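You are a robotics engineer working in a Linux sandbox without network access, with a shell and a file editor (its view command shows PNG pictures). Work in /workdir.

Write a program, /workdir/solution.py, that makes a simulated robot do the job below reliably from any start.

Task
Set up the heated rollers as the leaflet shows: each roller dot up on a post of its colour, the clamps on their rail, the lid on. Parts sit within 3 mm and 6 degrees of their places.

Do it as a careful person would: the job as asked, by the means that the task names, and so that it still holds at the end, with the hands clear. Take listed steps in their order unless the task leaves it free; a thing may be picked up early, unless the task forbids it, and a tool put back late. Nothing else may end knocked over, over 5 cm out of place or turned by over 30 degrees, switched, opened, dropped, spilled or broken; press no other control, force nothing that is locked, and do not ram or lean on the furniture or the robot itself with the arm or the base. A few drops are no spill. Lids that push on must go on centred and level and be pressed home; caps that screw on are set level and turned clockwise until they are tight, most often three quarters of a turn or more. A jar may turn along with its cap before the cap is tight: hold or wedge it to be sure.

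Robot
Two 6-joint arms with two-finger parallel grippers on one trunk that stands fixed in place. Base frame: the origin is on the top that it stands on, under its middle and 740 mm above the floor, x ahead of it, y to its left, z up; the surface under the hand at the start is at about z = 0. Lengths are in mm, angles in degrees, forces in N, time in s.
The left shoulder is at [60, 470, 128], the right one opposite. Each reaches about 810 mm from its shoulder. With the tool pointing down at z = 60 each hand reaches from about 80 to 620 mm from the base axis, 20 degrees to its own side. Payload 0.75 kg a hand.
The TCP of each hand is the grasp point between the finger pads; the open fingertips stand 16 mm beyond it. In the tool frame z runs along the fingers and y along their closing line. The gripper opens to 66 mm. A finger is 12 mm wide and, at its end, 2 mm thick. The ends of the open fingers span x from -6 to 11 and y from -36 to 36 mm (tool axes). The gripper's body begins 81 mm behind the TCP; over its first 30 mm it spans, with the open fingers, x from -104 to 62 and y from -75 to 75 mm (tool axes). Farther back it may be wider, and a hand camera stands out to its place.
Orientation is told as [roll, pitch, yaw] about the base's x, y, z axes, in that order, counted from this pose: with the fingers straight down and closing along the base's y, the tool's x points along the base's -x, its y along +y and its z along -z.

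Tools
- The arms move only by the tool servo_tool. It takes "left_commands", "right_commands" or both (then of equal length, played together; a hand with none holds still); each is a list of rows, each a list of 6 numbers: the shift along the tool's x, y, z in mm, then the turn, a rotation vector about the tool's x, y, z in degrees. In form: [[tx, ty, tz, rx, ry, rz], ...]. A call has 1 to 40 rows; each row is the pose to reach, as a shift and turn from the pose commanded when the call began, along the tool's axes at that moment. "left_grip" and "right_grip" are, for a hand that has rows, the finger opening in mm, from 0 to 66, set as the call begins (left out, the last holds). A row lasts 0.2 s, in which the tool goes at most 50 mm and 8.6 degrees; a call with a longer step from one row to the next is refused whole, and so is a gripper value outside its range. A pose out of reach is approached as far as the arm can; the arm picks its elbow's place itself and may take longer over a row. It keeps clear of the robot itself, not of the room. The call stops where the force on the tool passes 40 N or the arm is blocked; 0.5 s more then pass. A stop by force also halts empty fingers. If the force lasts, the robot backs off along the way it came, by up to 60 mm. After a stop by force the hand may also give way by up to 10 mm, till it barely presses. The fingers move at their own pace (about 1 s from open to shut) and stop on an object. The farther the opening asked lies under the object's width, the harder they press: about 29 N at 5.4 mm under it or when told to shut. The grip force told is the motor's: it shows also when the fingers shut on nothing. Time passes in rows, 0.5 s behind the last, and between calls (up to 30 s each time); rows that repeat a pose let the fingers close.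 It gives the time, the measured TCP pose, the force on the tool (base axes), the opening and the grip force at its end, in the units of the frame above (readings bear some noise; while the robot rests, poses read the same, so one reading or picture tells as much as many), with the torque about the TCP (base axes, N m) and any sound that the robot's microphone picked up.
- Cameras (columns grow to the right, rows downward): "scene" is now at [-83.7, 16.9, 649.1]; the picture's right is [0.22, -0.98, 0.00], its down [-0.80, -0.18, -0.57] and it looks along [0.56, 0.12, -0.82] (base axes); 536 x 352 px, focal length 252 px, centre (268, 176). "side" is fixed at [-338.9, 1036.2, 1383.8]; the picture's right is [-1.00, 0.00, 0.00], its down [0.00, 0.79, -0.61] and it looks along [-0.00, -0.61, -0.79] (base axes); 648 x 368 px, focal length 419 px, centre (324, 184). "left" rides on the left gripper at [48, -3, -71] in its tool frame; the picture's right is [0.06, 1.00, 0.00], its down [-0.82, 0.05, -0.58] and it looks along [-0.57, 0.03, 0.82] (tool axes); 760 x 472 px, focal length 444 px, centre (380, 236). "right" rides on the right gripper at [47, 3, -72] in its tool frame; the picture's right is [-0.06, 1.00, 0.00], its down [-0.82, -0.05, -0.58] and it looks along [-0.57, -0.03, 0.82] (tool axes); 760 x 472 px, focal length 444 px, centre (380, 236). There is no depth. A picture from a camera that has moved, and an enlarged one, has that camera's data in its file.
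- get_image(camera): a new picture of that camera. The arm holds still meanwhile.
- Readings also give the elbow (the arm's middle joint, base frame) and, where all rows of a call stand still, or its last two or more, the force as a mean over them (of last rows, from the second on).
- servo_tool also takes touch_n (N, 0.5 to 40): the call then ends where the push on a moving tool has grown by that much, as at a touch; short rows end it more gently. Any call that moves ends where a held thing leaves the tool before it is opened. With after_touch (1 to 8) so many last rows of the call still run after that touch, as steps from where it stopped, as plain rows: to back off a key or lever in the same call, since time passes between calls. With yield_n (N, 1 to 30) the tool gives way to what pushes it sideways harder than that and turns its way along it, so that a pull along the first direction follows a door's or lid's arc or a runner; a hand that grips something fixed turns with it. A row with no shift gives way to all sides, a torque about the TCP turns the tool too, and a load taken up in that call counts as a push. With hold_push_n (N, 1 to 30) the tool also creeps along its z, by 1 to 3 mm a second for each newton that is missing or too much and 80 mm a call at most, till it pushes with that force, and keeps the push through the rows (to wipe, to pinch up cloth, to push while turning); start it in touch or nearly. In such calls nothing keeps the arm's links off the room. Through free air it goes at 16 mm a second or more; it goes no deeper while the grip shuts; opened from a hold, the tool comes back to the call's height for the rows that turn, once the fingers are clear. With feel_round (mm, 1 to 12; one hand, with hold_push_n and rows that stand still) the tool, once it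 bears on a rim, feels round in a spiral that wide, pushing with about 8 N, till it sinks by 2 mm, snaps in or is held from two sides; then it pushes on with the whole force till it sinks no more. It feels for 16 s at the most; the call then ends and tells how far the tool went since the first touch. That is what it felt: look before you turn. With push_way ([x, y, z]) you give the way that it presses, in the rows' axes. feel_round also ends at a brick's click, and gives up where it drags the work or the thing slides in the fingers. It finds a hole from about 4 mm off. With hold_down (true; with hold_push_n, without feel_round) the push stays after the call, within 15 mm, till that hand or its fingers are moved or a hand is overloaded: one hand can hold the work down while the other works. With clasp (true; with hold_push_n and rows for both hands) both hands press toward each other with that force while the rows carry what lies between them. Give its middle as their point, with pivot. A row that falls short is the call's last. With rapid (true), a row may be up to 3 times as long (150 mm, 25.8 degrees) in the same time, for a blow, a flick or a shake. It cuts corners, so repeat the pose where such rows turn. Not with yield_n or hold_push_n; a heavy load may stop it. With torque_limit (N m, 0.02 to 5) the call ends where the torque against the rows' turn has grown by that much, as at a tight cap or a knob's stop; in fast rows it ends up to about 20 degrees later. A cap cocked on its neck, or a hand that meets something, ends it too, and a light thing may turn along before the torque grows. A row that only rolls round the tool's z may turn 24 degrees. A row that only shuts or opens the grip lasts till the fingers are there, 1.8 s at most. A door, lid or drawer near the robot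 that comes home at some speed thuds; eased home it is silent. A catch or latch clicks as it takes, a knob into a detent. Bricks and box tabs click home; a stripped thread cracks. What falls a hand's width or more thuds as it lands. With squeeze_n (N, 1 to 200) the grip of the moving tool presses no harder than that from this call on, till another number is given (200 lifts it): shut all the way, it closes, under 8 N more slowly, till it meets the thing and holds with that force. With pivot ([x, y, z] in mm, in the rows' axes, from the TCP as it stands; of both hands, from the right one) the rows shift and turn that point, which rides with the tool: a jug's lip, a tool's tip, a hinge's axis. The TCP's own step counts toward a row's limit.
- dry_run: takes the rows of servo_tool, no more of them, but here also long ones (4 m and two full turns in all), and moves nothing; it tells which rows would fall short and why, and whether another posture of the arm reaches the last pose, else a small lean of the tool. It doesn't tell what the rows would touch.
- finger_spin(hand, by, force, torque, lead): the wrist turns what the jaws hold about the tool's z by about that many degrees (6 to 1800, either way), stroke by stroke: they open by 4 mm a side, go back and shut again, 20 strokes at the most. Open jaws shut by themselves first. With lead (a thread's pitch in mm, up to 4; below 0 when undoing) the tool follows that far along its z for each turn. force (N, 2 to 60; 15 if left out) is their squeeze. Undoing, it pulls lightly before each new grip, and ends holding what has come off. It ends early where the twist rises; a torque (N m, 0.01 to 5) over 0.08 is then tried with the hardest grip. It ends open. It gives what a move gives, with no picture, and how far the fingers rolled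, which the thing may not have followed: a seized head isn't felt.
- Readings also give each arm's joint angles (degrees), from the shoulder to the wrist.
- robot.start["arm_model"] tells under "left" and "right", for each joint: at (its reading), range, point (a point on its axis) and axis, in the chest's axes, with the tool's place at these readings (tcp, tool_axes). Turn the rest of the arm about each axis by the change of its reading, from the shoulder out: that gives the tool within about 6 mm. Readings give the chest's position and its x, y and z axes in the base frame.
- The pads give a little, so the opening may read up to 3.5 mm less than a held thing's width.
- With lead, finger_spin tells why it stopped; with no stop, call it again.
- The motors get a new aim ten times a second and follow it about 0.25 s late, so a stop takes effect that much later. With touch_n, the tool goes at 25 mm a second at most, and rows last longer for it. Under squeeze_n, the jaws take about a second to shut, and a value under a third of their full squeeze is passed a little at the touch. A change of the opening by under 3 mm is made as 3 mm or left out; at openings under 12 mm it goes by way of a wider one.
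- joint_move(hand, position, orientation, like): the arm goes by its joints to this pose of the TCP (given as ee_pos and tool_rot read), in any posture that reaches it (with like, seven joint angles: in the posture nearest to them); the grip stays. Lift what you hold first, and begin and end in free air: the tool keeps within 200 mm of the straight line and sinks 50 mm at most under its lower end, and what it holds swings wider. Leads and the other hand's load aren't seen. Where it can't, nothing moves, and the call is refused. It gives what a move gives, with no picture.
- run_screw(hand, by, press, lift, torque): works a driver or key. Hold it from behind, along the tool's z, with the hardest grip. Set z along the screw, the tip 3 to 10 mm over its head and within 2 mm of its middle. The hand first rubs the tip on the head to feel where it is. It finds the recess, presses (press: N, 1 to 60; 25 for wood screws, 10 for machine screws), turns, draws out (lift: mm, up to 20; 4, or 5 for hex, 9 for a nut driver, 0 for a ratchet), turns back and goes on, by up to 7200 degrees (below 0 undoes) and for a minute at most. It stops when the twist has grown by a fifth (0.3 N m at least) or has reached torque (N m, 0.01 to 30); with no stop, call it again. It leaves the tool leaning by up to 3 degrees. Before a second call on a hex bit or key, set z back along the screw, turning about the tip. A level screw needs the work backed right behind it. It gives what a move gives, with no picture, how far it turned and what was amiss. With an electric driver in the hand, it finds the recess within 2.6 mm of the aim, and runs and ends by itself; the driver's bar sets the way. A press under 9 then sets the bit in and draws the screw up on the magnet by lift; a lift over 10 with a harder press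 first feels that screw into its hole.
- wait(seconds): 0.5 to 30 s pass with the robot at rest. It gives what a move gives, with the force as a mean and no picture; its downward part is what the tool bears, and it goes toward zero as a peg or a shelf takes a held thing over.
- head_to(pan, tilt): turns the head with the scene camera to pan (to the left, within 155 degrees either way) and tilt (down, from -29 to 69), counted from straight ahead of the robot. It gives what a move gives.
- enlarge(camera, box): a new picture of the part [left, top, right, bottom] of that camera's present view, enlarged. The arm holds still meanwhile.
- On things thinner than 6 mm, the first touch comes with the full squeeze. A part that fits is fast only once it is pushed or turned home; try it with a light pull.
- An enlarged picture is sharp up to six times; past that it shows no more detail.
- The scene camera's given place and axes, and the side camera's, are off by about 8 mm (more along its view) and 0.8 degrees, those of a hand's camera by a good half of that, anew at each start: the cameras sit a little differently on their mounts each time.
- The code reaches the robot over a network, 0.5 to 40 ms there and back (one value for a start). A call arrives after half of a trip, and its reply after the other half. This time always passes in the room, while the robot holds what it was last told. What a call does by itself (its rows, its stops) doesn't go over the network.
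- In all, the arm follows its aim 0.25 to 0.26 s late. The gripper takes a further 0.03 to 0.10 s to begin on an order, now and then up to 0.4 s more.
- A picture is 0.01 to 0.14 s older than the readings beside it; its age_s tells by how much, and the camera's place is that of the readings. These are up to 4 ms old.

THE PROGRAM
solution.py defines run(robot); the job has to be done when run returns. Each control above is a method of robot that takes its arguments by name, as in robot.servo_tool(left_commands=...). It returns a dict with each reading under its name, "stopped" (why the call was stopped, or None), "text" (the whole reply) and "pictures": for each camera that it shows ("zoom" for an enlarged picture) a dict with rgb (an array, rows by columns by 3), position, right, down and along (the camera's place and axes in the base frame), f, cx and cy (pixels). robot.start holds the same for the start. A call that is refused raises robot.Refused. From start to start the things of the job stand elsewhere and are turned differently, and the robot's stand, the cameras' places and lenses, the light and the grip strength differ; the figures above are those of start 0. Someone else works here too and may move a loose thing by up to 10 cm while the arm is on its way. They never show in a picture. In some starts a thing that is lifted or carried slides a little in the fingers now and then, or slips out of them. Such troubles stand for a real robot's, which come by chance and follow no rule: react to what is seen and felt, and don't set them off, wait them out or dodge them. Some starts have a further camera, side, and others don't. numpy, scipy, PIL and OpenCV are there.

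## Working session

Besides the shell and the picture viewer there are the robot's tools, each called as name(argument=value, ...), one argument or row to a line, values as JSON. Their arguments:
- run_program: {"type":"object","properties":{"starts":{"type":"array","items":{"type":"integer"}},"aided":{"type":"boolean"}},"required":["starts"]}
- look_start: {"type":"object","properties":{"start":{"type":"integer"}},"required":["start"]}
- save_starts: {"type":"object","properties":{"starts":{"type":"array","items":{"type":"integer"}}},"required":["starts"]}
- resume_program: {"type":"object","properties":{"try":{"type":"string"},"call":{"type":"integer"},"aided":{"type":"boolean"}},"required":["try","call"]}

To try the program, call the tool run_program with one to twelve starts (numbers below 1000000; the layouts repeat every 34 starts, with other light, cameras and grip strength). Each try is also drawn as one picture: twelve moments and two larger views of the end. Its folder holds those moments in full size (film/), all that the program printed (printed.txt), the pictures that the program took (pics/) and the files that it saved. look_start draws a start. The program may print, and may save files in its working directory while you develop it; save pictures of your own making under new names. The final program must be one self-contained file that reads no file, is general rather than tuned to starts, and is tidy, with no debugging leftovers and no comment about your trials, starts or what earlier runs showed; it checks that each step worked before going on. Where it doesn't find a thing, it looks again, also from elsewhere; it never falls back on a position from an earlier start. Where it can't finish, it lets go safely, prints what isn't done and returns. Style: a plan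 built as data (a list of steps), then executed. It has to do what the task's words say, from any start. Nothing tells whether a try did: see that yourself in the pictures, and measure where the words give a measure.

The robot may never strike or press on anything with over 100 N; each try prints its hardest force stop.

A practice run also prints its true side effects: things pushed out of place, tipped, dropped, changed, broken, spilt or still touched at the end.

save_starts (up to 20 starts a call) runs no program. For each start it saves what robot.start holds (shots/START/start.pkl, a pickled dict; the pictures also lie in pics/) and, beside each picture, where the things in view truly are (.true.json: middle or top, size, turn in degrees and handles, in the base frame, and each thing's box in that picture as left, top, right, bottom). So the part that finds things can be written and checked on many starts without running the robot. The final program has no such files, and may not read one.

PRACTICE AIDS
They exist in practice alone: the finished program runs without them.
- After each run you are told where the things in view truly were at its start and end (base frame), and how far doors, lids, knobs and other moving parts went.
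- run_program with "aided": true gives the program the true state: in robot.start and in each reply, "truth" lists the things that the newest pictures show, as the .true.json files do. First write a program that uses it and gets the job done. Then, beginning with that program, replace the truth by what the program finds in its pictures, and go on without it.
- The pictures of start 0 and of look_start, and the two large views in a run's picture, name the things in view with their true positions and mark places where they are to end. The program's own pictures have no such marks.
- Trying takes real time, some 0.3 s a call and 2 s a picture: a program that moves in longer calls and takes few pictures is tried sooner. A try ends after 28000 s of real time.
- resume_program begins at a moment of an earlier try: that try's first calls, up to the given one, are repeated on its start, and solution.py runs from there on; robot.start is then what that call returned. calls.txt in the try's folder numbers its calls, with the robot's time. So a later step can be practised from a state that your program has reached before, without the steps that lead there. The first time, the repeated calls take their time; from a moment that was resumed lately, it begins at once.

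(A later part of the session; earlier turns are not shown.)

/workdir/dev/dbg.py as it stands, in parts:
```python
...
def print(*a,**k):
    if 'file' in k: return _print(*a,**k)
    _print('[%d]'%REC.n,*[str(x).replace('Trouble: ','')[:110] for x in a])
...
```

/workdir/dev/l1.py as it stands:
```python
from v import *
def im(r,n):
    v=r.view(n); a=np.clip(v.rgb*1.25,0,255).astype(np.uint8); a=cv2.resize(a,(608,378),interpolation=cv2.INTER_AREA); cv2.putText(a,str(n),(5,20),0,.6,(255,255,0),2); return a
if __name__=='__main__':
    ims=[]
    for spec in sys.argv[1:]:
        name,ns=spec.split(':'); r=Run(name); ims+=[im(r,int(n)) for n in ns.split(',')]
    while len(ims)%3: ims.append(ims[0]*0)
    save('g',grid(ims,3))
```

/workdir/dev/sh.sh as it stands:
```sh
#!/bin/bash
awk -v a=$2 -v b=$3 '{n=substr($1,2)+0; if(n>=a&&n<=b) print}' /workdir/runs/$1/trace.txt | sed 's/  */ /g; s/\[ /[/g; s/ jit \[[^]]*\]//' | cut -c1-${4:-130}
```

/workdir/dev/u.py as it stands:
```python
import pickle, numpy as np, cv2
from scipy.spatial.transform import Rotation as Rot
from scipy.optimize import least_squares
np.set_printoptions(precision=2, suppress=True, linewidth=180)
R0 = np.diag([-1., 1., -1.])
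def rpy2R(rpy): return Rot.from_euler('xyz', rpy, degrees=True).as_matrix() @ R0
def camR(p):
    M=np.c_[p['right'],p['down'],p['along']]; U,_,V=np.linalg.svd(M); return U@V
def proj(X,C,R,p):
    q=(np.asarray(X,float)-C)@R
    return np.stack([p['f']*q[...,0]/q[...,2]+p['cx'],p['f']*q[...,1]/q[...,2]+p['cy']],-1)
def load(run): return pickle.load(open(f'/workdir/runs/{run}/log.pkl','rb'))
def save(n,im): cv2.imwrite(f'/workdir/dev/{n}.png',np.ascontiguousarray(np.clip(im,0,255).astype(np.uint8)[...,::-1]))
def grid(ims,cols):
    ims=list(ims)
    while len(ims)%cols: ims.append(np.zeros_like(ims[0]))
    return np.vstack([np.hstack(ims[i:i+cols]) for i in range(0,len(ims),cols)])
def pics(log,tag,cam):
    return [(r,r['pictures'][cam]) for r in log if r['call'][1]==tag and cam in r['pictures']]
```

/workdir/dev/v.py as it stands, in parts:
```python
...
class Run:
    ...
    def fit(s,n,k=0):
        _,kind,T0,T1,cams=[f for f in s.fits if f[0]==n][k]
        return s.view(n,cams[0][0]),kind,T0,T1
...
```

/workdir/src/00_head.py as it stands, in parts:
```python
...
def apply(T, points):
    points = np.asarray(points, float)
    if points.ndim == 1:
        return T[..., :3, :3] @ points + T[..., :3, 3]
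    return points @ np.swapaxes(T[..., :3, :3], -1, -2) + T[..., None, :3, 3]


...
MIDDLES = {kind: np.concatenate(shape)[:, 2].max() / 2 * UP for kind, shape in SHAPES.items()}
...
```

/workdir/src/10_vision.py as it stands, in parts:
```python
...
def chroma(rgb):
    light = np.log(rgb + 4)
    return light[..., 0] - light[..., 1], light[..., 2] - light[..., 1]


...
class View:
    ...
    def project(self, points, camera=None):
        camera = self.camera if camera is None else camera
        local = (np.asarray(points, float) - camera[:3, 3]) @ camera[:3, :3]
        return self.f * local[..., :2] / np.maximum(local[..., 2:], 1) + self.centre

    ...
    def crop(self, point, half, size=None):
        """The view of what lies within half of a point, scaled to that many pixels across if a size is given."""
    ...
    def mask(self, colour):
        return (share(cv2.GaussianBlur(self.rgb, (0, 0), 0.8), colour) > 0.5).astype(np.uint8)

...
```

```bash
cd /workdir/dev; cat > m1.py <<'E'
from v import *
ims=[]
for name,n in (('031_start72',232),('026_start47',294),('025_start14',249),('029_start34',363),('031_start78',255),('025_start19',227)):
    r=Run(name); v,kind,T0,T1=r.fit(n)
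    c=v.crop(apply(T1,MIDDLES[kind]),40,300)
    im=cv2.resize(np.clip(c.rgb*1.3,0,255).astype(np.uint8),(300,300))
    sm=cv2.GaussianBlur(c.rgb,(0,0),0.8); u,w=chroma(sm)
    m=cv2.resize(np.clip(-u*255,0,255).astype(np.uint8),(300,300))
    k=cv2.resize(c.mask(kind)*255,(300,300))
    ims.append(np.concatenate([im,cv2.applyColorMap(m,cv2.COLORMAP_JET)[...,::-1],np.dstack([k]*3)],0))
    for nm,p in (('face',(7.5,0,64)),('face2',(0,7.5,64)),('wall',(0,0,25))):
        rgb=cv2.GaussianBlur(v.rgb,(0,0),1.5)[tuple(v.project(apply(T1,np.array(p,float))).astype(int)[::-1])]
        print(name,nm,rgb,np.array(chroma(rgb))*100)
cv2.imwrite('g.png',np.concatenate(ims,1)[...,::-1])
E
python m1.py; grep -n "ROLLER_HEIGHT =\|ROLLER_RADIUS =\|DOT_RADIUS\|HALO_RADIUS" ../src/00_head.py; sed -n 1,200p ../src/00_head.py | sed -n 60,130p
```

```text
031_start72 face [135.   82.3  99.9] [47.6 18.6]
031_start72 face2 [71.9 89.7 90.4] [-21.    0.8]
031_start72 wall [25.  71.1 65.3] [-95.3  -8. ]
026_start47 face [36.1 76.  73.5] [-69.1  -3.2]
026_start47 face2 [44.1 86.4 84.7] [-63.1  -1.9]
026_start47 wall [116.5  48.   49. ] [84.1  2.1]
025_start14 face [53.7 82.9 83.8] [-40.9   1. ]
025_start14 face2 [46.7 68.9 67.8] [-36.3  -1.5]
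025_start14 wall [20.4 63.3 57.9] [-101.4   -8.4]
029_start34 face [17.8 53.7 51.9] [-97.5  -3.1]
029_start34 face2 [19.6 57.3 55.3] [-95.2  -3.3]
029_start34 wall [81.2 23.4 24.9] [113.6   5.4]
031_start78 face [75.8 61.5 66.1] [19.7  6.7]
031_start78 face2 [43.9 60.9 58.1] [-30.4  -4.3]
031_start78 wall [15.9 55.4 51.7] [-109.6   -6.6]
025_start19 face [26.5 44.5 41.9] [-46.2  -5.5]
025_start19 face2 [42.2 61.4 59.3] [-34.8  -3.3]
025_start19 wall [18.5 58.7 55.5] [-102.6   -5.3]
114:ROLLER_RADIUS = {'purple': 16.5, 'pink': 13.5, 'teal': 10.5}
115:ROLLER_HEIGHT = 62.
116:DOT_RADIUS, HALO_RADIUS = 2.95, 4.8

def apply(T, points):
    points = np.asarray(points, float)
    if points.ndim == 1:
        return T[..., :3, :3] @ points + T[..., :3, 3]
    return points @ np.swapaxes(T[..., :3, :3], -1, -2) + T[..., None, :3, 3]


def nudge(T, by):
    """T shifted by by[:3] and turned about its own origin by by[3:] degrees, in the outer frame's axes."""
    return pose(T[:3, 3] + by[:3], turn(np.asarray(by[3:]) * DEG) @ T[:3, :3])


def shifted(T, by):
    return pose(T[..., :3, 3] + by, T[..., :3, :3])


def between(A, B, part):
    """The pose that part of the way from A to B."""
    return nudge(A, part * np.r_[B[:3, 3] - A[:3, 3], turn_of(B @ inv(A)) / DEG])


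def heading(vector):
    return np.arctan2(vector[..., 1], vector[..., 0])


def wrap(angle, period=2 * np.pi):
    return (angle + period / 2) % period - period / 2


def unit(v):
    return v / np.maximum(np.linalg.norm(v, axis=-1, keepdims=True), 1e-9)


def angle_between(a, b):
    return np.arccos(np.clip((unit(a) * unit(b)).sum(-1), -1, 1)) / DEG


def circle(radius, z=0., count=32):
    a = np.arange(count) * 2 * np.pi / count
    return np.c_[radius * np.cos(a), radius * np.sin(a), np.full(count, z)]


def corners(xs, ys, zs):
    return np.array(list(itertools.product(xs, ys, zs)), float)


def column(T, radius, low, high):
    """A cylinder along the z of T as a solid, which is a box with round corners: (middle, half size, radius)."""
    return T @ pose((low + high) / 2 * UP), (radius, radius, (high - low) / 2), radius


# ---------------------------------------------------------------- the things

ROLLER_RADIUS = {'purple': 16.5, 'pink': 13.5, 'teal': 10.5}
ROLLER_HEIGHT = 62.
DOT_RADIUS, HALO_RADIUS = 2.95, 4.8
RING_RADIUS = {'purple': 12.5, 'pink': 10.6, 'teal': 8.5}
POST_RADIUS = {'purple': 9., 'pink': 7., 'teal': 5.}
HEATER_HALF = (143., 74.)
LEDGE_Z, DECK_Z, RAIL_Z, POST_Z = 40., 48.2, 66., 94.
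FLOOR_Z = 2.  # between the table and the tray's floor
CLAMP_HEIGHT, ARCH_HEIGHT, ARCH_RADIUS = 37.8, 26.9, 14.75
LID_HALF, LID_HEIGHT = (143., 73.), 77.
BAR_HALF, BAR_Z = (40., 6.8, 6.), 99.

# Places on the heater: the kind of part and its x, y in the heater's frame.
POSTS = ([('purple', -106 + 53. * i, 43.) for i in range(4)]
         + [('pink', -106 + 53. * i, 1.) for i in range(4)]
         + [('teal', -110.05 + 41.75 * i, -38.9) for i in range(5)])
BAYS = [('clamp', 109., -46.5 + 31 * i) for i in range(4)]
```

View /workdir/dev/g.png

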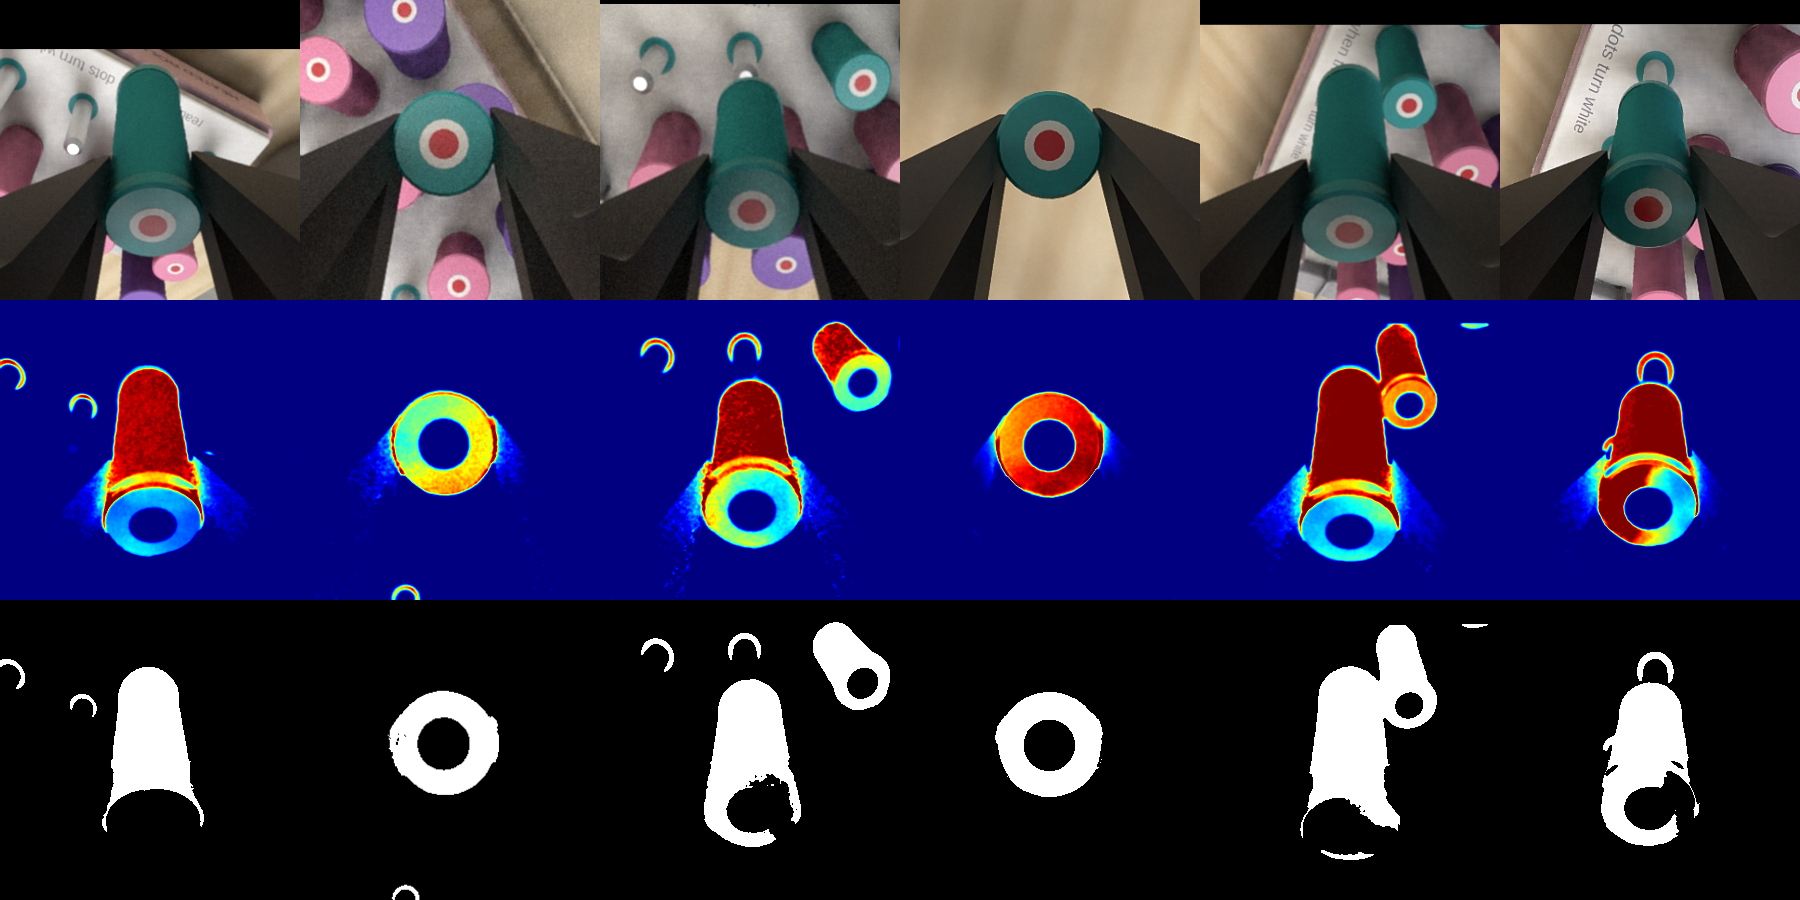

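```bash
cd /workdir; for f in runs/0[23]*/trace.txt; do grep -H -B2 "TROUBLE.*\(gone from\|not seen in the hand\|part is not where\)" $f | grep -v start72 | grep "cover\|TROUBLE" | cut -c1-130; done | sed 's/trace.txt//' | tail -50; echo; sh dev/sh.sh 031_start76 134 156 170
```

```text
runs/020_start9/-[379 566s]    cover 0.01
runs/020_start9/:[379 566s] TROUBLE a clamp part has gone from before the fingers
runs/021_start5/-[462 758s]    cover 0.01
runs/021_start5/:[462 758s] TROUBLE a clamp part has gone from before the fingers
runs/021_start7/-[590 940s]    cover 0.01
runs/021_start7/:[590 940s] TROUBLE a clamp part has gone from before the fingers
runs/021_start7/-[645 1016s]    cover 0.11
runs/021_start7/:[645 1016s] TROUBLE a lid part has gone from before the fingers
runs/021_start7/-[659 1029s]    cover 0.07
runs/021_start7/:[659 1029s] TROUBLE a lid part has gone from before the fingers
runs/021_start7/-[673 1043s]    cover 0.12
runs/021_start7/:[673 1043s] TROUBLE a lid part has gone from before the fingers
runs/021_start7/-[690 1065s]    cover 0.20
runs/021_start7/:[690 1065s] TROUBLE a lid part has gone from before the fingers
runs/021_start7/-[705 1084s]    cover 0.08
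runs/021_start7/:[705 1084s] TROUBLE a lid part has gone from before the fingers
runs/021_start7/-[720 1099s]    cover 0.12
runs/021_start7/:[720 1099s] TROUBLE a lid part has gone from before the fingers
runs/021_start7/-[736 1120s]    cover 0.24
runs/021_start7/:[736 1120s] TROUBLE a lid part has gone from before the fingers
runs/026_start37/-[294 473s]    cover 0.58
runs/026_start37/:[294 473s] TROUBLE a teal part is not where it was
runs/026_start47/:[383 535s] TROUBLE the clamp part is not seen in the hand
runs/026_start47/:[394 549s] TROUBLE the clamp part is not seen in the hand
runs/029_start46/-[427 737s]    cover 0.01
runs/029_start46/:[427 737s] TROUBLE a clamp part has gone from before the fingers
runs/031_start46/-[325 491s]    cover 0.01
runs/031_start46/:[325 491s] TROUBLE a clamp part has gone from before the fingers
runs/031_start77/-[411 645s]    cover 0.01
runs/031_start77/:[411 645s] TROUBLE a clamp part has gone from before the fingers

[134 219s] glide r z162 miss [1.9 0.9 -7.5] rot [-0.4 0.6 -0.1] F [5.1 6. 1.5]
[135 219s] look r marks 4 found 3 heater 3 res 0.2/0.2 H [296.8 33.2 -147.4]
[135 219s] cover 0.90
[135 219s] fit pink agree 192 d [0.8 -0. 0. ] [0.1 -3.9 0. ] at [387.5 88.9 130.1]
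[136 221s] glide r z159 miss [-1.9 -0.1 -3.7] rot [-0.4 0.1 0.3] F [5. 8.6 1.2]
[137 222s] glide r z159 miss [-0.9 -0.5 -1.5] rot [-0. -0. 0.1] F [1.6 1.6 -1. ]
[138 224s] glide r z159 miss [-0.8 -0.4 0.7] rot [-0.1 0.1 0.2] F [-3.5 -4.1 -1.1]
[139 225s] glide r z159 miss [1.4 1.5 2.4] rot [0.7 -0.5 -0.1] F [0.9 1.2 -0.5]
[140 226s] glide r z137 miss [1. -0.3 1.1] rot [0.1 -0.3 -0.1] F [1.1 2.2 1. ]
[141 228s] glide r z102 miss [-0.2 0.1 9.1] rot [0.5 -0.5 0.6] F [-1.9 -5.3 12.4]
[142 229s] glide r z102 miss [0.1 0.1 9. ] rot [0.4 -0.5 0.4] F [-6.4 -9.4 16.6]
[143 246s] FEEL ['uch: [0.4, -0.7, -0.1]'] [386. 83.9 111. ] F [-5.8 -15.2 8.4]
[144 248s] glide r z188 miss [-15.5 11.7 -18.9] rot [-0.6 1.3 1.3] F [-5.2 -6.3 -2.2]
[145 249s] glide r z162 miss [-1.2 2.2 -0.3] rot [-0.4 -0.3 0.6] F [2.1 2.3 0.8]
[146 249s] look r marks 3 found 2 heater 2 res 0.1/0.1 H [296.8 33.2 -147.4]
[146 249s] cover 0.90
[146 249s] fit pink agree 193 d [0.5 -0.1 0.2] [-0.2 -4.1 -0.2] at [384.6 90.5 137.3]
[147 252s] glide r z158 miss [0.5 -0.3 -17.4] rot [-1.6 1. -0.3] F [5.5 7.2 1. ]
[148 253s] glide r z158 miss [-0.2 -0.7 -0.3] rot [0.2 0.1 -0.1] F [4.2 6.7 -0.2]
[149 254s] glide r z136 miss [1. -0.4 -10.4] rot [-0.7 0.6 -0.2] F [0.2 -0.1 2.2]
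[150 256s] glide r z102 miss [-0.1 0. 9.8] rot [0.1 -0.6 0.7] F [-6.6 -15. 17.9]
[151 257s] glide r z102 miss [0.4 0.5 9.5] rot [0.9 -0.4 0.1] F [-8.6 -16.8 19.6]
[152 274s] FEEL ['touch: [0.4, 0.2, 0.0]'] [386.7 85. 111.4] F [4.1 0.9 4.5]
[153 276s] glide r z188 miss [-19.1 7.6 -19. ] rot [-1.9 2.1 1.8] F [-3.8 -4.7 -2.7]
[153 276s] TROUBLE the pink part does not go in
[154 277s] glide r z190 miss [1.6 1.5 -8.3] rot [-0.5 0.3 -0.2] F [-3.6 -5.8 -2.5]
```

```bash
cd /workdir; cat src/30_arm.py; sh dev/sh.sh 031_start72 20 40 170;  sh dev/sh.sh 031_start72 117 135 170
```

```text
# ---------------------------------------------------------------- moving an arm

PLAY = np.array([0.27, 0.28, 0.3, 0.05, 0.12, 0.23]) * DEG  # how far each joint trails its command unloaded,
PLAY_PER_NM = 0.045 * DEG                                   # how that grows with the weight it bears,
SAG_PER_NM = 0.155 * DEG                                    # and how far it yields to that weight
ROW_SHIFT, ROW_TURN = 36., 6.5
CALIBRATION_VIEWS = 5


def play(q):
    return PLAY + PLAY_PER_NM * np.abs(weight_torques(q))


def rows_for(step):
    """How many rows a step of the tool takes at full pace."""
    return np.maximum(np.linalg.norm(step[..., :3, 3], axis=-1) / ROW_SHIFT,
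                      np.linalg.norm(turn_of(step), axis=-1) / DEG / ROW_TURN)


class Arm:
    """One arm.  Poses are true ones, as far as the belief knows the arm's errors; q are the joints' readings."""

    def __init__(self, robot, name, belief):
        self.robot, self.name, self.belief = robot, name, belief
        self.side = 1 if name == 'left' else -1
        model = robot.start['arm_model'][name]
        self.chain = Chain(np.add(robot.start['chest position'], model['point'][1]))
        self.limits = np.delete(model['range'], 2, axis=0) * DEG
        self.keep_out = [column(flat(*self.chain.shoulder[:2], 0), 119, 0, 87)]  # the robot bars its hand from here
        self.slack, self.held, self.shut = np.zeros(6), None, False
        self.note(robot.start)
        picture = robot.start['pictures'][name]
        self.mount = inv(self.chain.forward(self.q)) @ camera_pose(picture)
        self.lens, self.gain = View(picture, self.mount), white_balance(picture)
        self.forget()

    def forget(self):
        """Know nothing of the arm's errors; views will list the tool's poses from which they are learnt."""
        self.belief.put(self.name, np.zeros(len(ARM_SIGMA)), ARM_SIGMA)
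        self.views = []

    def calibrated(self):
        return len(self.views) >= CALIBRATION_VIEWS

    def note(self, reply):
        R = Rotation.from_euler('xyz', reply[f'{self.name}_tool_rot'], degrees=True).as_matrix()
        self.q = self.chain.inverse(pose(reply[f'{self.name}_ee_pos'], R @ TOOL_DOWN))
        self.opening = reply[f'{self.name}_gripper_width']

    def picture(self):
        picture = self.robot.get_image(camera=self.name)['pictures'][self.name]
        self.q = self.chain.inverse(camera_pose(picture) @ inv(self.mount))
        return picture

    def tool(self, q=None):
        return self.chain.true_pose(self.q if q is None else q, self.belief[self.name])

    def camera(self, errors):
        return self.chain.true_pose(self.q, errors) @ nudge(self.mount, errors[14:])

    def joints(self, T):
        return self.chain.reading_for(T, self.belief[self.name])

    def command(self, q, slack):
        return self.chain.forward(q + slack - SAG_PER_NM * weight_torques(q))

    def servo(self, rows, **options):
        try:
            reply = self.robot.servo_tool(**{f'{self.name}_commands': np.round(rows, 3).tolist()}, **options)
        except self.robot.Refused as refusal:
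            raise Trouble(f'a move was refused ({refusal})') from refusal
        self.note(reply)
        if self.held and self.opening < self.held.grasp.least_opening():
            kind, self.held, self.slack = self.held.kind, None, np.zeros(6)
            raise Trouble(f'a {kind} part has slipped out of the fingers')
        if (reply['stopped'] and 'feel_round' not in options) or ('out of reach' in reply['text'] and np.any(rows)):
            self.slack = np.zeros(6)
            raise Trouble(f'the {self.name} arm was stopped ({reply["stopped"] or "out of reach"})')

    def follow(self, path, pace=1., bold=1., free=True):
        """Go along a dense path of joint readings, leading each joint by its play.

        bold is the share of the play by which a joint is led when it turns round; free tells that the tool
        ends in free air, where no joint trails by more than its play, and one that has come far by just that.
        """
        poses = self.chain.forward(path)
        run = np.r_[0, np.cumsum(rows_for(inv(poses[:-1]) @ poses[1:]) / pace + 1e-9)]
        count = int(run[-1]) + 2
        speed = np.minimum(np.minimum(np.arange(count), np.arange(count)[::-1]) + 1, 2.)
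        at = np.cumsum(speed) / speed.sum() * run[-1]
        stops = np.stack([np.interp(at, run, joint) for joint in path.T], 1)

        slack, commands, travelled = self.slack, [self.command(self.q, self.slack)], np.zeros(6)
        for last, stop in zip(np.r_[[self.q], stops], stops):
            step = stop - last
            travelled = np.where(step * travelled < 0, 0, travelled) + step
            way = np.sign(travelled) * (np.abs(travelled) > 0.03 * DEG)
            slack = np.where(way != 0, way * np.maximum(way * slack, bold * play(stop)), slack)
            last, aim = commands[-1], self.command(stop, slack)
            count = int(rows_for(inv(last) @ aim) / 1.2) + 1
            commands += [between(last, aim, part / count) for part in range(1, count + 1)]
        commands = np.array(commands + commands[-1:])

        while len(commands) > 1:
            rows = inv(commands[0]) @ commands[1:41]
            rows = np.c_[rows[:, :3, 3], turn_of(rows) / DEG]
            rows = rows[np.maximum.accumulate(np.linalg.norm(rows[:, 3:], axis=1)) < 130]
            self.servo(rows)
            commands = commands[len(rows):]
        self.slack = slack + path[-1] - self.q
        if free:
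            most = play(self.q)
            self.slack = np.where(np.abs(travelled) > 2 * DEG, np.sign(travelled) * most, self.slack.clip(-most, most))

    def glide(self, *poses, pace=0.5, **options):
        """Take the tool in straight lines through these poses."""
        poses = (self.tool(),) + poses
        path = self.joints(np.array([between(A, B, part) for A, B in zip(poses, poses[1:])
                                     for part in np.linspace(0, 1, 13)[1:]]))
        self.follow(np.r_[[self.q], path], pace, **options)

    def miss(self, T, point=(0, 0, 0)):
        """How far a point that rides on the tool is from where the pose T would have it."""
        return apply(self.tool(), point) - apply(T, point)

    def load_height(self, T):
        """How high the foot of the held part is over the pose T."""
        return (self.tool() @ inv(self.held.grasp.G) - T)[2, 3]

    def settle(self, T, across, along, point=(0, 0, 0), tries=3):
        """Correct the tool's pose until that point misses by less than across sideways and along in height."""
        for _ in range(tries):
            x, y, z = self.miss(T, point)
            if np.hypot(x, y) < across and abs(z) < along:
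                return
            self.glide(T, pace=0.3, bold=0.75, free=False)

    def lower(self, by):
        """Go straight down from where the tool is, without pulling it sideways."""
        self.glide(shifted(self.tool(), -by * UP), pace=0.3, bold=0.75, free=False)

    def feel(self):
        """Press down lightly and feel round, till what the hand holds has sunk in."""
        self.servo(np.zeros((10, 6)), hold_push_n=6, feel_round=4.5, push_way=(-self.tool()[2, :3]).tolist())
        self.slack = np.zeros(6)

    def relax(self):
        """Bring the command back to where the tool is, so that it stops pushing."""
        step = inv(self.command(self.q, self.slack)) @ self.command(self.q, 0)
        self.slack = np.zeros(6)
        self.servo(np.outer((0.5, 1, 1), np.r_[step[:3, 3], turn_of(step) / DEG]))

    def grip(self, opening):
        self.shut = opening == 0
        self.servo(np.zeros((1, 6)), **{f'{self.name}_grip': float(min(opening, 66))})

    def open(self, opening):
        if self.shut or abs(self.opening - opening) > 3:
            self.grip(opening)
[20 35s] travel r [228.9 86.3 196.2] lean 30 q [78. 28. 60. -14. 66. -142.] miss [-3.2 1.7 3.5]
[21 35s] look r marks 10 found 0 heater 0 res 0.0/0.0 H [295.1 133.2 18.9]
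[23 42s] travel r [233.8 -26.3 172.2] lean 40 q [65. 1. 109. 14. 31. -16.] miss [1.2 -1.7 0.9]
[24 42s] look r marks 4 found 0 heater 0 res 0.0/0.0 H [295.1 133.2 18.9]
[24 42s] TROUBLE the right camera does not make out the heater
[33 47s] fit lid agree 106 d [-1.4 -3.5 0.1] [0. -0.1 -3.8] at [441.1 393.5 52.6]
[33 47s] SURVEY H [209.3 83.6 14.5] missing {} scene [2. -0.5 -0.4 0.4 -0. 0.2] [('clamp', array([337.5, -385.2, 2. ])), ('clamp', array([396.6, -386.4, 2. ])), ('clamp',
[33 47s] PICK ('purple', -106.0, 43.0) r at [339.3 -288.3 2. ] lean 10 w 33.0
[34 54s] travel r [187.2 -26.6 217.4] lean 20 q [71. 7. 86. 7. 69. -20.] miss [-0.4 -1.4 -0.7]
[35 54s] look r marks 12 found 11 heater 11 res 0.1/0.4 H [209.3 82.4 14.5]
[37 60s] travel r [196.3 46.4 243.5] lean 20 q [69. 27. 49. 18. 90. 132.] miss [1.1 -0.2 -0.1]
[38 60s] look r marks 12 found 12 heater 11 res 0.1/0.1 H [210. 83. 14.4]
[40 68s] travel r [259.2 5. 217.4] lean 20 q [59. 28. 53. 23. 92. -73.] miss [0.2 -0.1 -2.7]
[117 190s] look r marks 1 found 0 heater 0 res 0.0/0.0 H [210.4 83.1 14.3]
[117 190s] cover 0.93
[117 190s] fit purple agree 216 d [-0.2 0.2 -0.5] [-0.3 -0.6 -0. ] at [192.8 79.9 156.3]
[117 190s] TROUBLE the heater does not show where it was
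[126 197s] fit lid agree 110 d [2.3 -2.1 -0.1] [-0.2 0.3 -3.7] at [446.9 393.7 52.4]
[126 197s] SURVEY H [210.5 83.1 14.3] missing {} scene [2. -0.8 0.4 0.4 0. 0.4] [('clamp', array([338.4, -386.1, 2. ])), ('clamp', array([396.3, -387.1, 2. ])), ('clamp',
[126 197s] PUT ('purple', 53.0, 43.0) home [249.7 134.9 108.3] lean 29
[127 205s] travel r [160.9 53.9 173.3] lean 29 q [83. 17. 82. -11. 54. 30.] miss [-0. -0.1 -1.3]
[128 205s] look r marks 4 found 3 heater 3 res 0.1/0.1 H [210.5 83.1 14.3]
[128 205s] cover 0.94
[128 205s] fit purple agree 205 d [0.8 -0. -0.2] [0.1 -0.6 0.1] at [163.3 57.5 142.2]
[129 209s] glide r z167 miss [0.5 -1.2 5.7] rot [0.5 -0.2 0.1] F [1.5 5. 0.9]
[130 209s] look r marks 1 found 0 heater 0 res 0.0/0.0 H [210.5 83.1 14.3]
[130 209s] cover 0.93
[130 209s] fit purple agree 238 d [-0.6 0. 0.2] [0.2 0.3 -0.1] at [251.5 136.1 143.8]
[131 211s] glide r z164 miss [-0.1 -0.2 1.3] rot [0.1 0.1 0. ] F [-1. -5.6 -0.4]
[132 212s] glide r z142 miss [-0.4 0.8 -1. ] rot [-0.1 -0.1 0.3] F [3. 7.2 -0.1]
[133 214s] glide r z108 miss [0.1 0. 4.2] rot [0.3 -0.3 0.3] F [0.3 -0.3 1.5]
[134 215s] glide r z108 miss [-0.1 0.1 1. ] rot [-0.1 0.2 -0.4] F [-1.4 -3.8 8.5]
[135 216s] grip 45.0 -> 45.0 0.0
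```

```bash
cd /workdir; sh dev/sh.sh 031_start76 120 134 170; echo ...; sh dev/sh.sh 031_start76 154 182 170; cd dev; python v.py 031_start76 70 133 135 146; cp g.png g2.png; python l1.py 031_start76:133,135,146 031_start72:117,130
```

```text
[120 179s] look r marks 3 found 2 heater 2 res 0.0/0.0 H [296.8 33.2 -147.4]
[120 179s] cover 0.91
[120 179s] fit pink agree 196 d [-0. 0. -0.1] [0.2 0. 0.1] at [386.8 90. 133.1]
[121 181s] glide r z137 miss [0.6 0.2 1.5] rot [-0.1 0.1 0.1] F [2.6 4.6 -0.8]
[122 183s] glide r z103 miss [0.3 0.1 8.5] rot [0.5 -0.3 0.3] F [-0.3 -2.6 11.5]
[123 184s] glide r z103 miss [0. -0. 8.5] rot [0.4 -0.3 0.2] F [-2.8 -6.6 13.8]
[124 192s] FEEL ['ouch: [0.2, 1.2, -1.3]'] : it sank and bears again, or is held from two sides; the co [386. 84.7 110.3] F [0.4 1.4 2.6]
[125 194s] glide r z189 miss [-0.5 -0.3 -2.6] rot [0.1 -0.1 0.1] F [-4.3 -8.6 -2.7]
[126 196s] glide r z162 miss [0.9 -0. -3.6] rot [-0.5 0.3 -0.2] F [6.1 9.2 0.3]
[127 196s] look r marks 3 found 2 heater 2 res 0.0/0.0 H [296.8 33.2 -147.4]
[127 196s] cover 0.90
[127 196s] fit pink agree 184 d [1.3 0.1 0.1] [0.2 -1.1 -0. ] at [386.9 88.3 134.2]
[128 197s] glide r z159 miss [-0.2 -0.4 -0. ] rot [-0.5 -0.2 0.1] F [5.5 8.3 0.9]
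[129 199s] glide r z137 miss [0.9 -0.7 1.4] rot [0.3 0.2 0.1] F [3.6 5.7 -0.3]
[130 200s] glide r z103 miss [0.2 0.6 8.6] rot [0.7 -0.7 0.2] F [-0.3 -0.8 9.6]
[131 202s] glide r z102 miss [-0. -0. 8.5] rot [0.6 -0.4 0.4] F [-3. -5.5 14.2]
[132 216s] FEEL ['uch: [-0.7, 0.5, -0.4]'] : it sank and bears again, or is held from two sides; the co [385.3 84.9 110.8] F [-1.4 -0.3 -0.1]
[133 218s] glide r z188 miss [0.2 -0.2 -2.5] rot [-0.6 0.4 0.2] F [-5.5 -7.6 -2.8]
[134 219s] glide r z162 miss [1.9 0.9 -7.5] rot [-0.4 0.6 -0.1] F [5.1 6. 1.5]
...
[154 277s] glide r z190 miss [1.6 1.5 -8.3] rot [-0.5 0.3 -0.2] F [-3.6 -5.8 -2.5]
[163 284s] fit lid agree 117 d [0.5 5.6 -0.1] [0. 0.1 1. ] at [331.7 380.4 52.4]
[163 284s] SURVEY H [296.7 33. -147.3] missing {} scene [3.1 -0.1 -2.5 0.2 0.6 -0.1] [('clamp', array([143.3, -309.8, 2. ])), ('clamp', array([343.1, -386.9, 2. ])), ('cl
[163 284s] PUT ('pink', -106.0, 1.0) table [135.3 -70. 54. ] lean 38
[164 294s] travel r [135.4 -120. 104. ] lean 38 q [80. 28. 83. -1. 108. -6.] miss [-1. -2.5 -2. ]
[165 294s] look r marks 1 found 0 heater 0 res 0.0/0.0 H [296.7 33. -147.3]
[165 294s] cover 0.88
[165 294s] fit pink agree 190 d [1. -0.2 0.1] [0.1 2.2 0. ] at [134.6 -127.2 79. ]
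[166 297s] glide r z70 miss [-1.3 1.1 1.9] rot [0. -0. 0.4] F [0.7 1.2 0.6]
[167 298s] glide r z54 miss [0.2 -0.6 -0.2] rot [0. 0.2 0.2] F [-0.1 0.5 2.2]
[168 299s] grip 39.0 -> 38.9 0.0
[169 300s] glide r z103 miss [-1.1 -1.2 -2. ] rot [-0.6 0.4 0. ] F [0.3 -0.2 -2.2]
[169 300s] PICK ('pink', -106.0, 1.0) l at [135. -75. -0.] lean 10 w 27.0
[171 309s] travel l [249.3 69.4 252.3] lean 10 q [-68. 13. 70. 8. 92. -52.] miss [1.2 1.7 -3.2]
[172 309s] look l marks 11 found 10 heater 10 res 0.2/0.3 H [294.2 34.1 -147.1]
[173 313s] travel l [328. 86.5 262. ] lean 0 q [-56. 24. 49. -1. 106. 49.] miss [0.7 -0.1 0.4]
[174 313s] look l marks 15 found 15 heater 10 res 0.1/0.3 H [292.5 35.3 -146.9]
[175 318s] travel l [259.8 63. 216.2] lean 30 q [-75. 6. 89. 25. 69. 114.] miss [0.5 -0.8 -0.4]
[176 318s] look l marks 11 found 11 heater 11 res 0.1/0.3 H [288.9 36.7 -146.4]
[179 329s] travel l [307.8 82.6 263.6] lean 20 q [-53. 8. 75. -13. 80. -141.] miss [-0.9 0.9 0.7]
[180 329s] look l marks 11 found 11 heater 11 res 0.1/0.2 H [289. 36.8 -146.5]
[181 332s] travel l [310.2 55.2 226.2] lean 10 q [-55. 26. 53. -12. 99. -86.] miss [1.2 0.2 1.9]
[182 332s] look l marks 11 found 10 heater 10 res 0.1/0.2 H [288.5 36.8 -146.4]Traceback (most recent call last):
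  File "/workdir/dev/v.py", line 44, in <module>
    v=r.view(n); ims.append(cv2.resize(np.clip(v.rgb*1.2,0,255).astype(np.uint8),None,fx=380/v.size[1],fy=380/v.size[1]))
  File "/workdir/dev/v.py", line 16, in view
    cam,p=s.pic(n); cam='scene' if cam=='zoom' else cam
          ~~~~~^^^
  File "/workdir/dev/v.py", line 13, in pic
    cam,p=list(s.log[n-1][2]['pictures'].items())[0]
          ~~~~~~~~~~~~~~~~~~~~~~~~~~~~~~~~~~~~~~~^^^
IndexError: list index out of range
Traceback (most recent call last):
  File "/workdir/dev/l1.py", line 7, in <module>
    name,ns=spec.split(':'); r=Run(name); ims+=[im(r,int(n)) for n in ns.split(',')]
                                                ~~^^^^^^^^^^
  File "/workdir/dev/l1.py", line 3, in im
    v=r.view(n); a=np.clip(v.rgb*1.25,0,255).astype(np.uint8); a=cv2.resize(a,(608,378),interpolation=cv2.INTER_AREA); cv2.putText(a,str(n),(5,20),0,.6,(255,255,0),2); return a
  File "/workdir/dev/v.py", line 16, in view
    cam,p=s.pic(n); cam='scene' if cam=='zoom' else cam
          ~~~~~^^^
  File "/workdir/dev/v.py", line 13, in pic
    cam,p=list(s.log[n-1][2]['pictures'].items())[0]
          ~~~~~~~~~~~~~~~~~~~~~~~~~~~~~~~~~~~~~~~^^^
IndexError: list index out of range
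```

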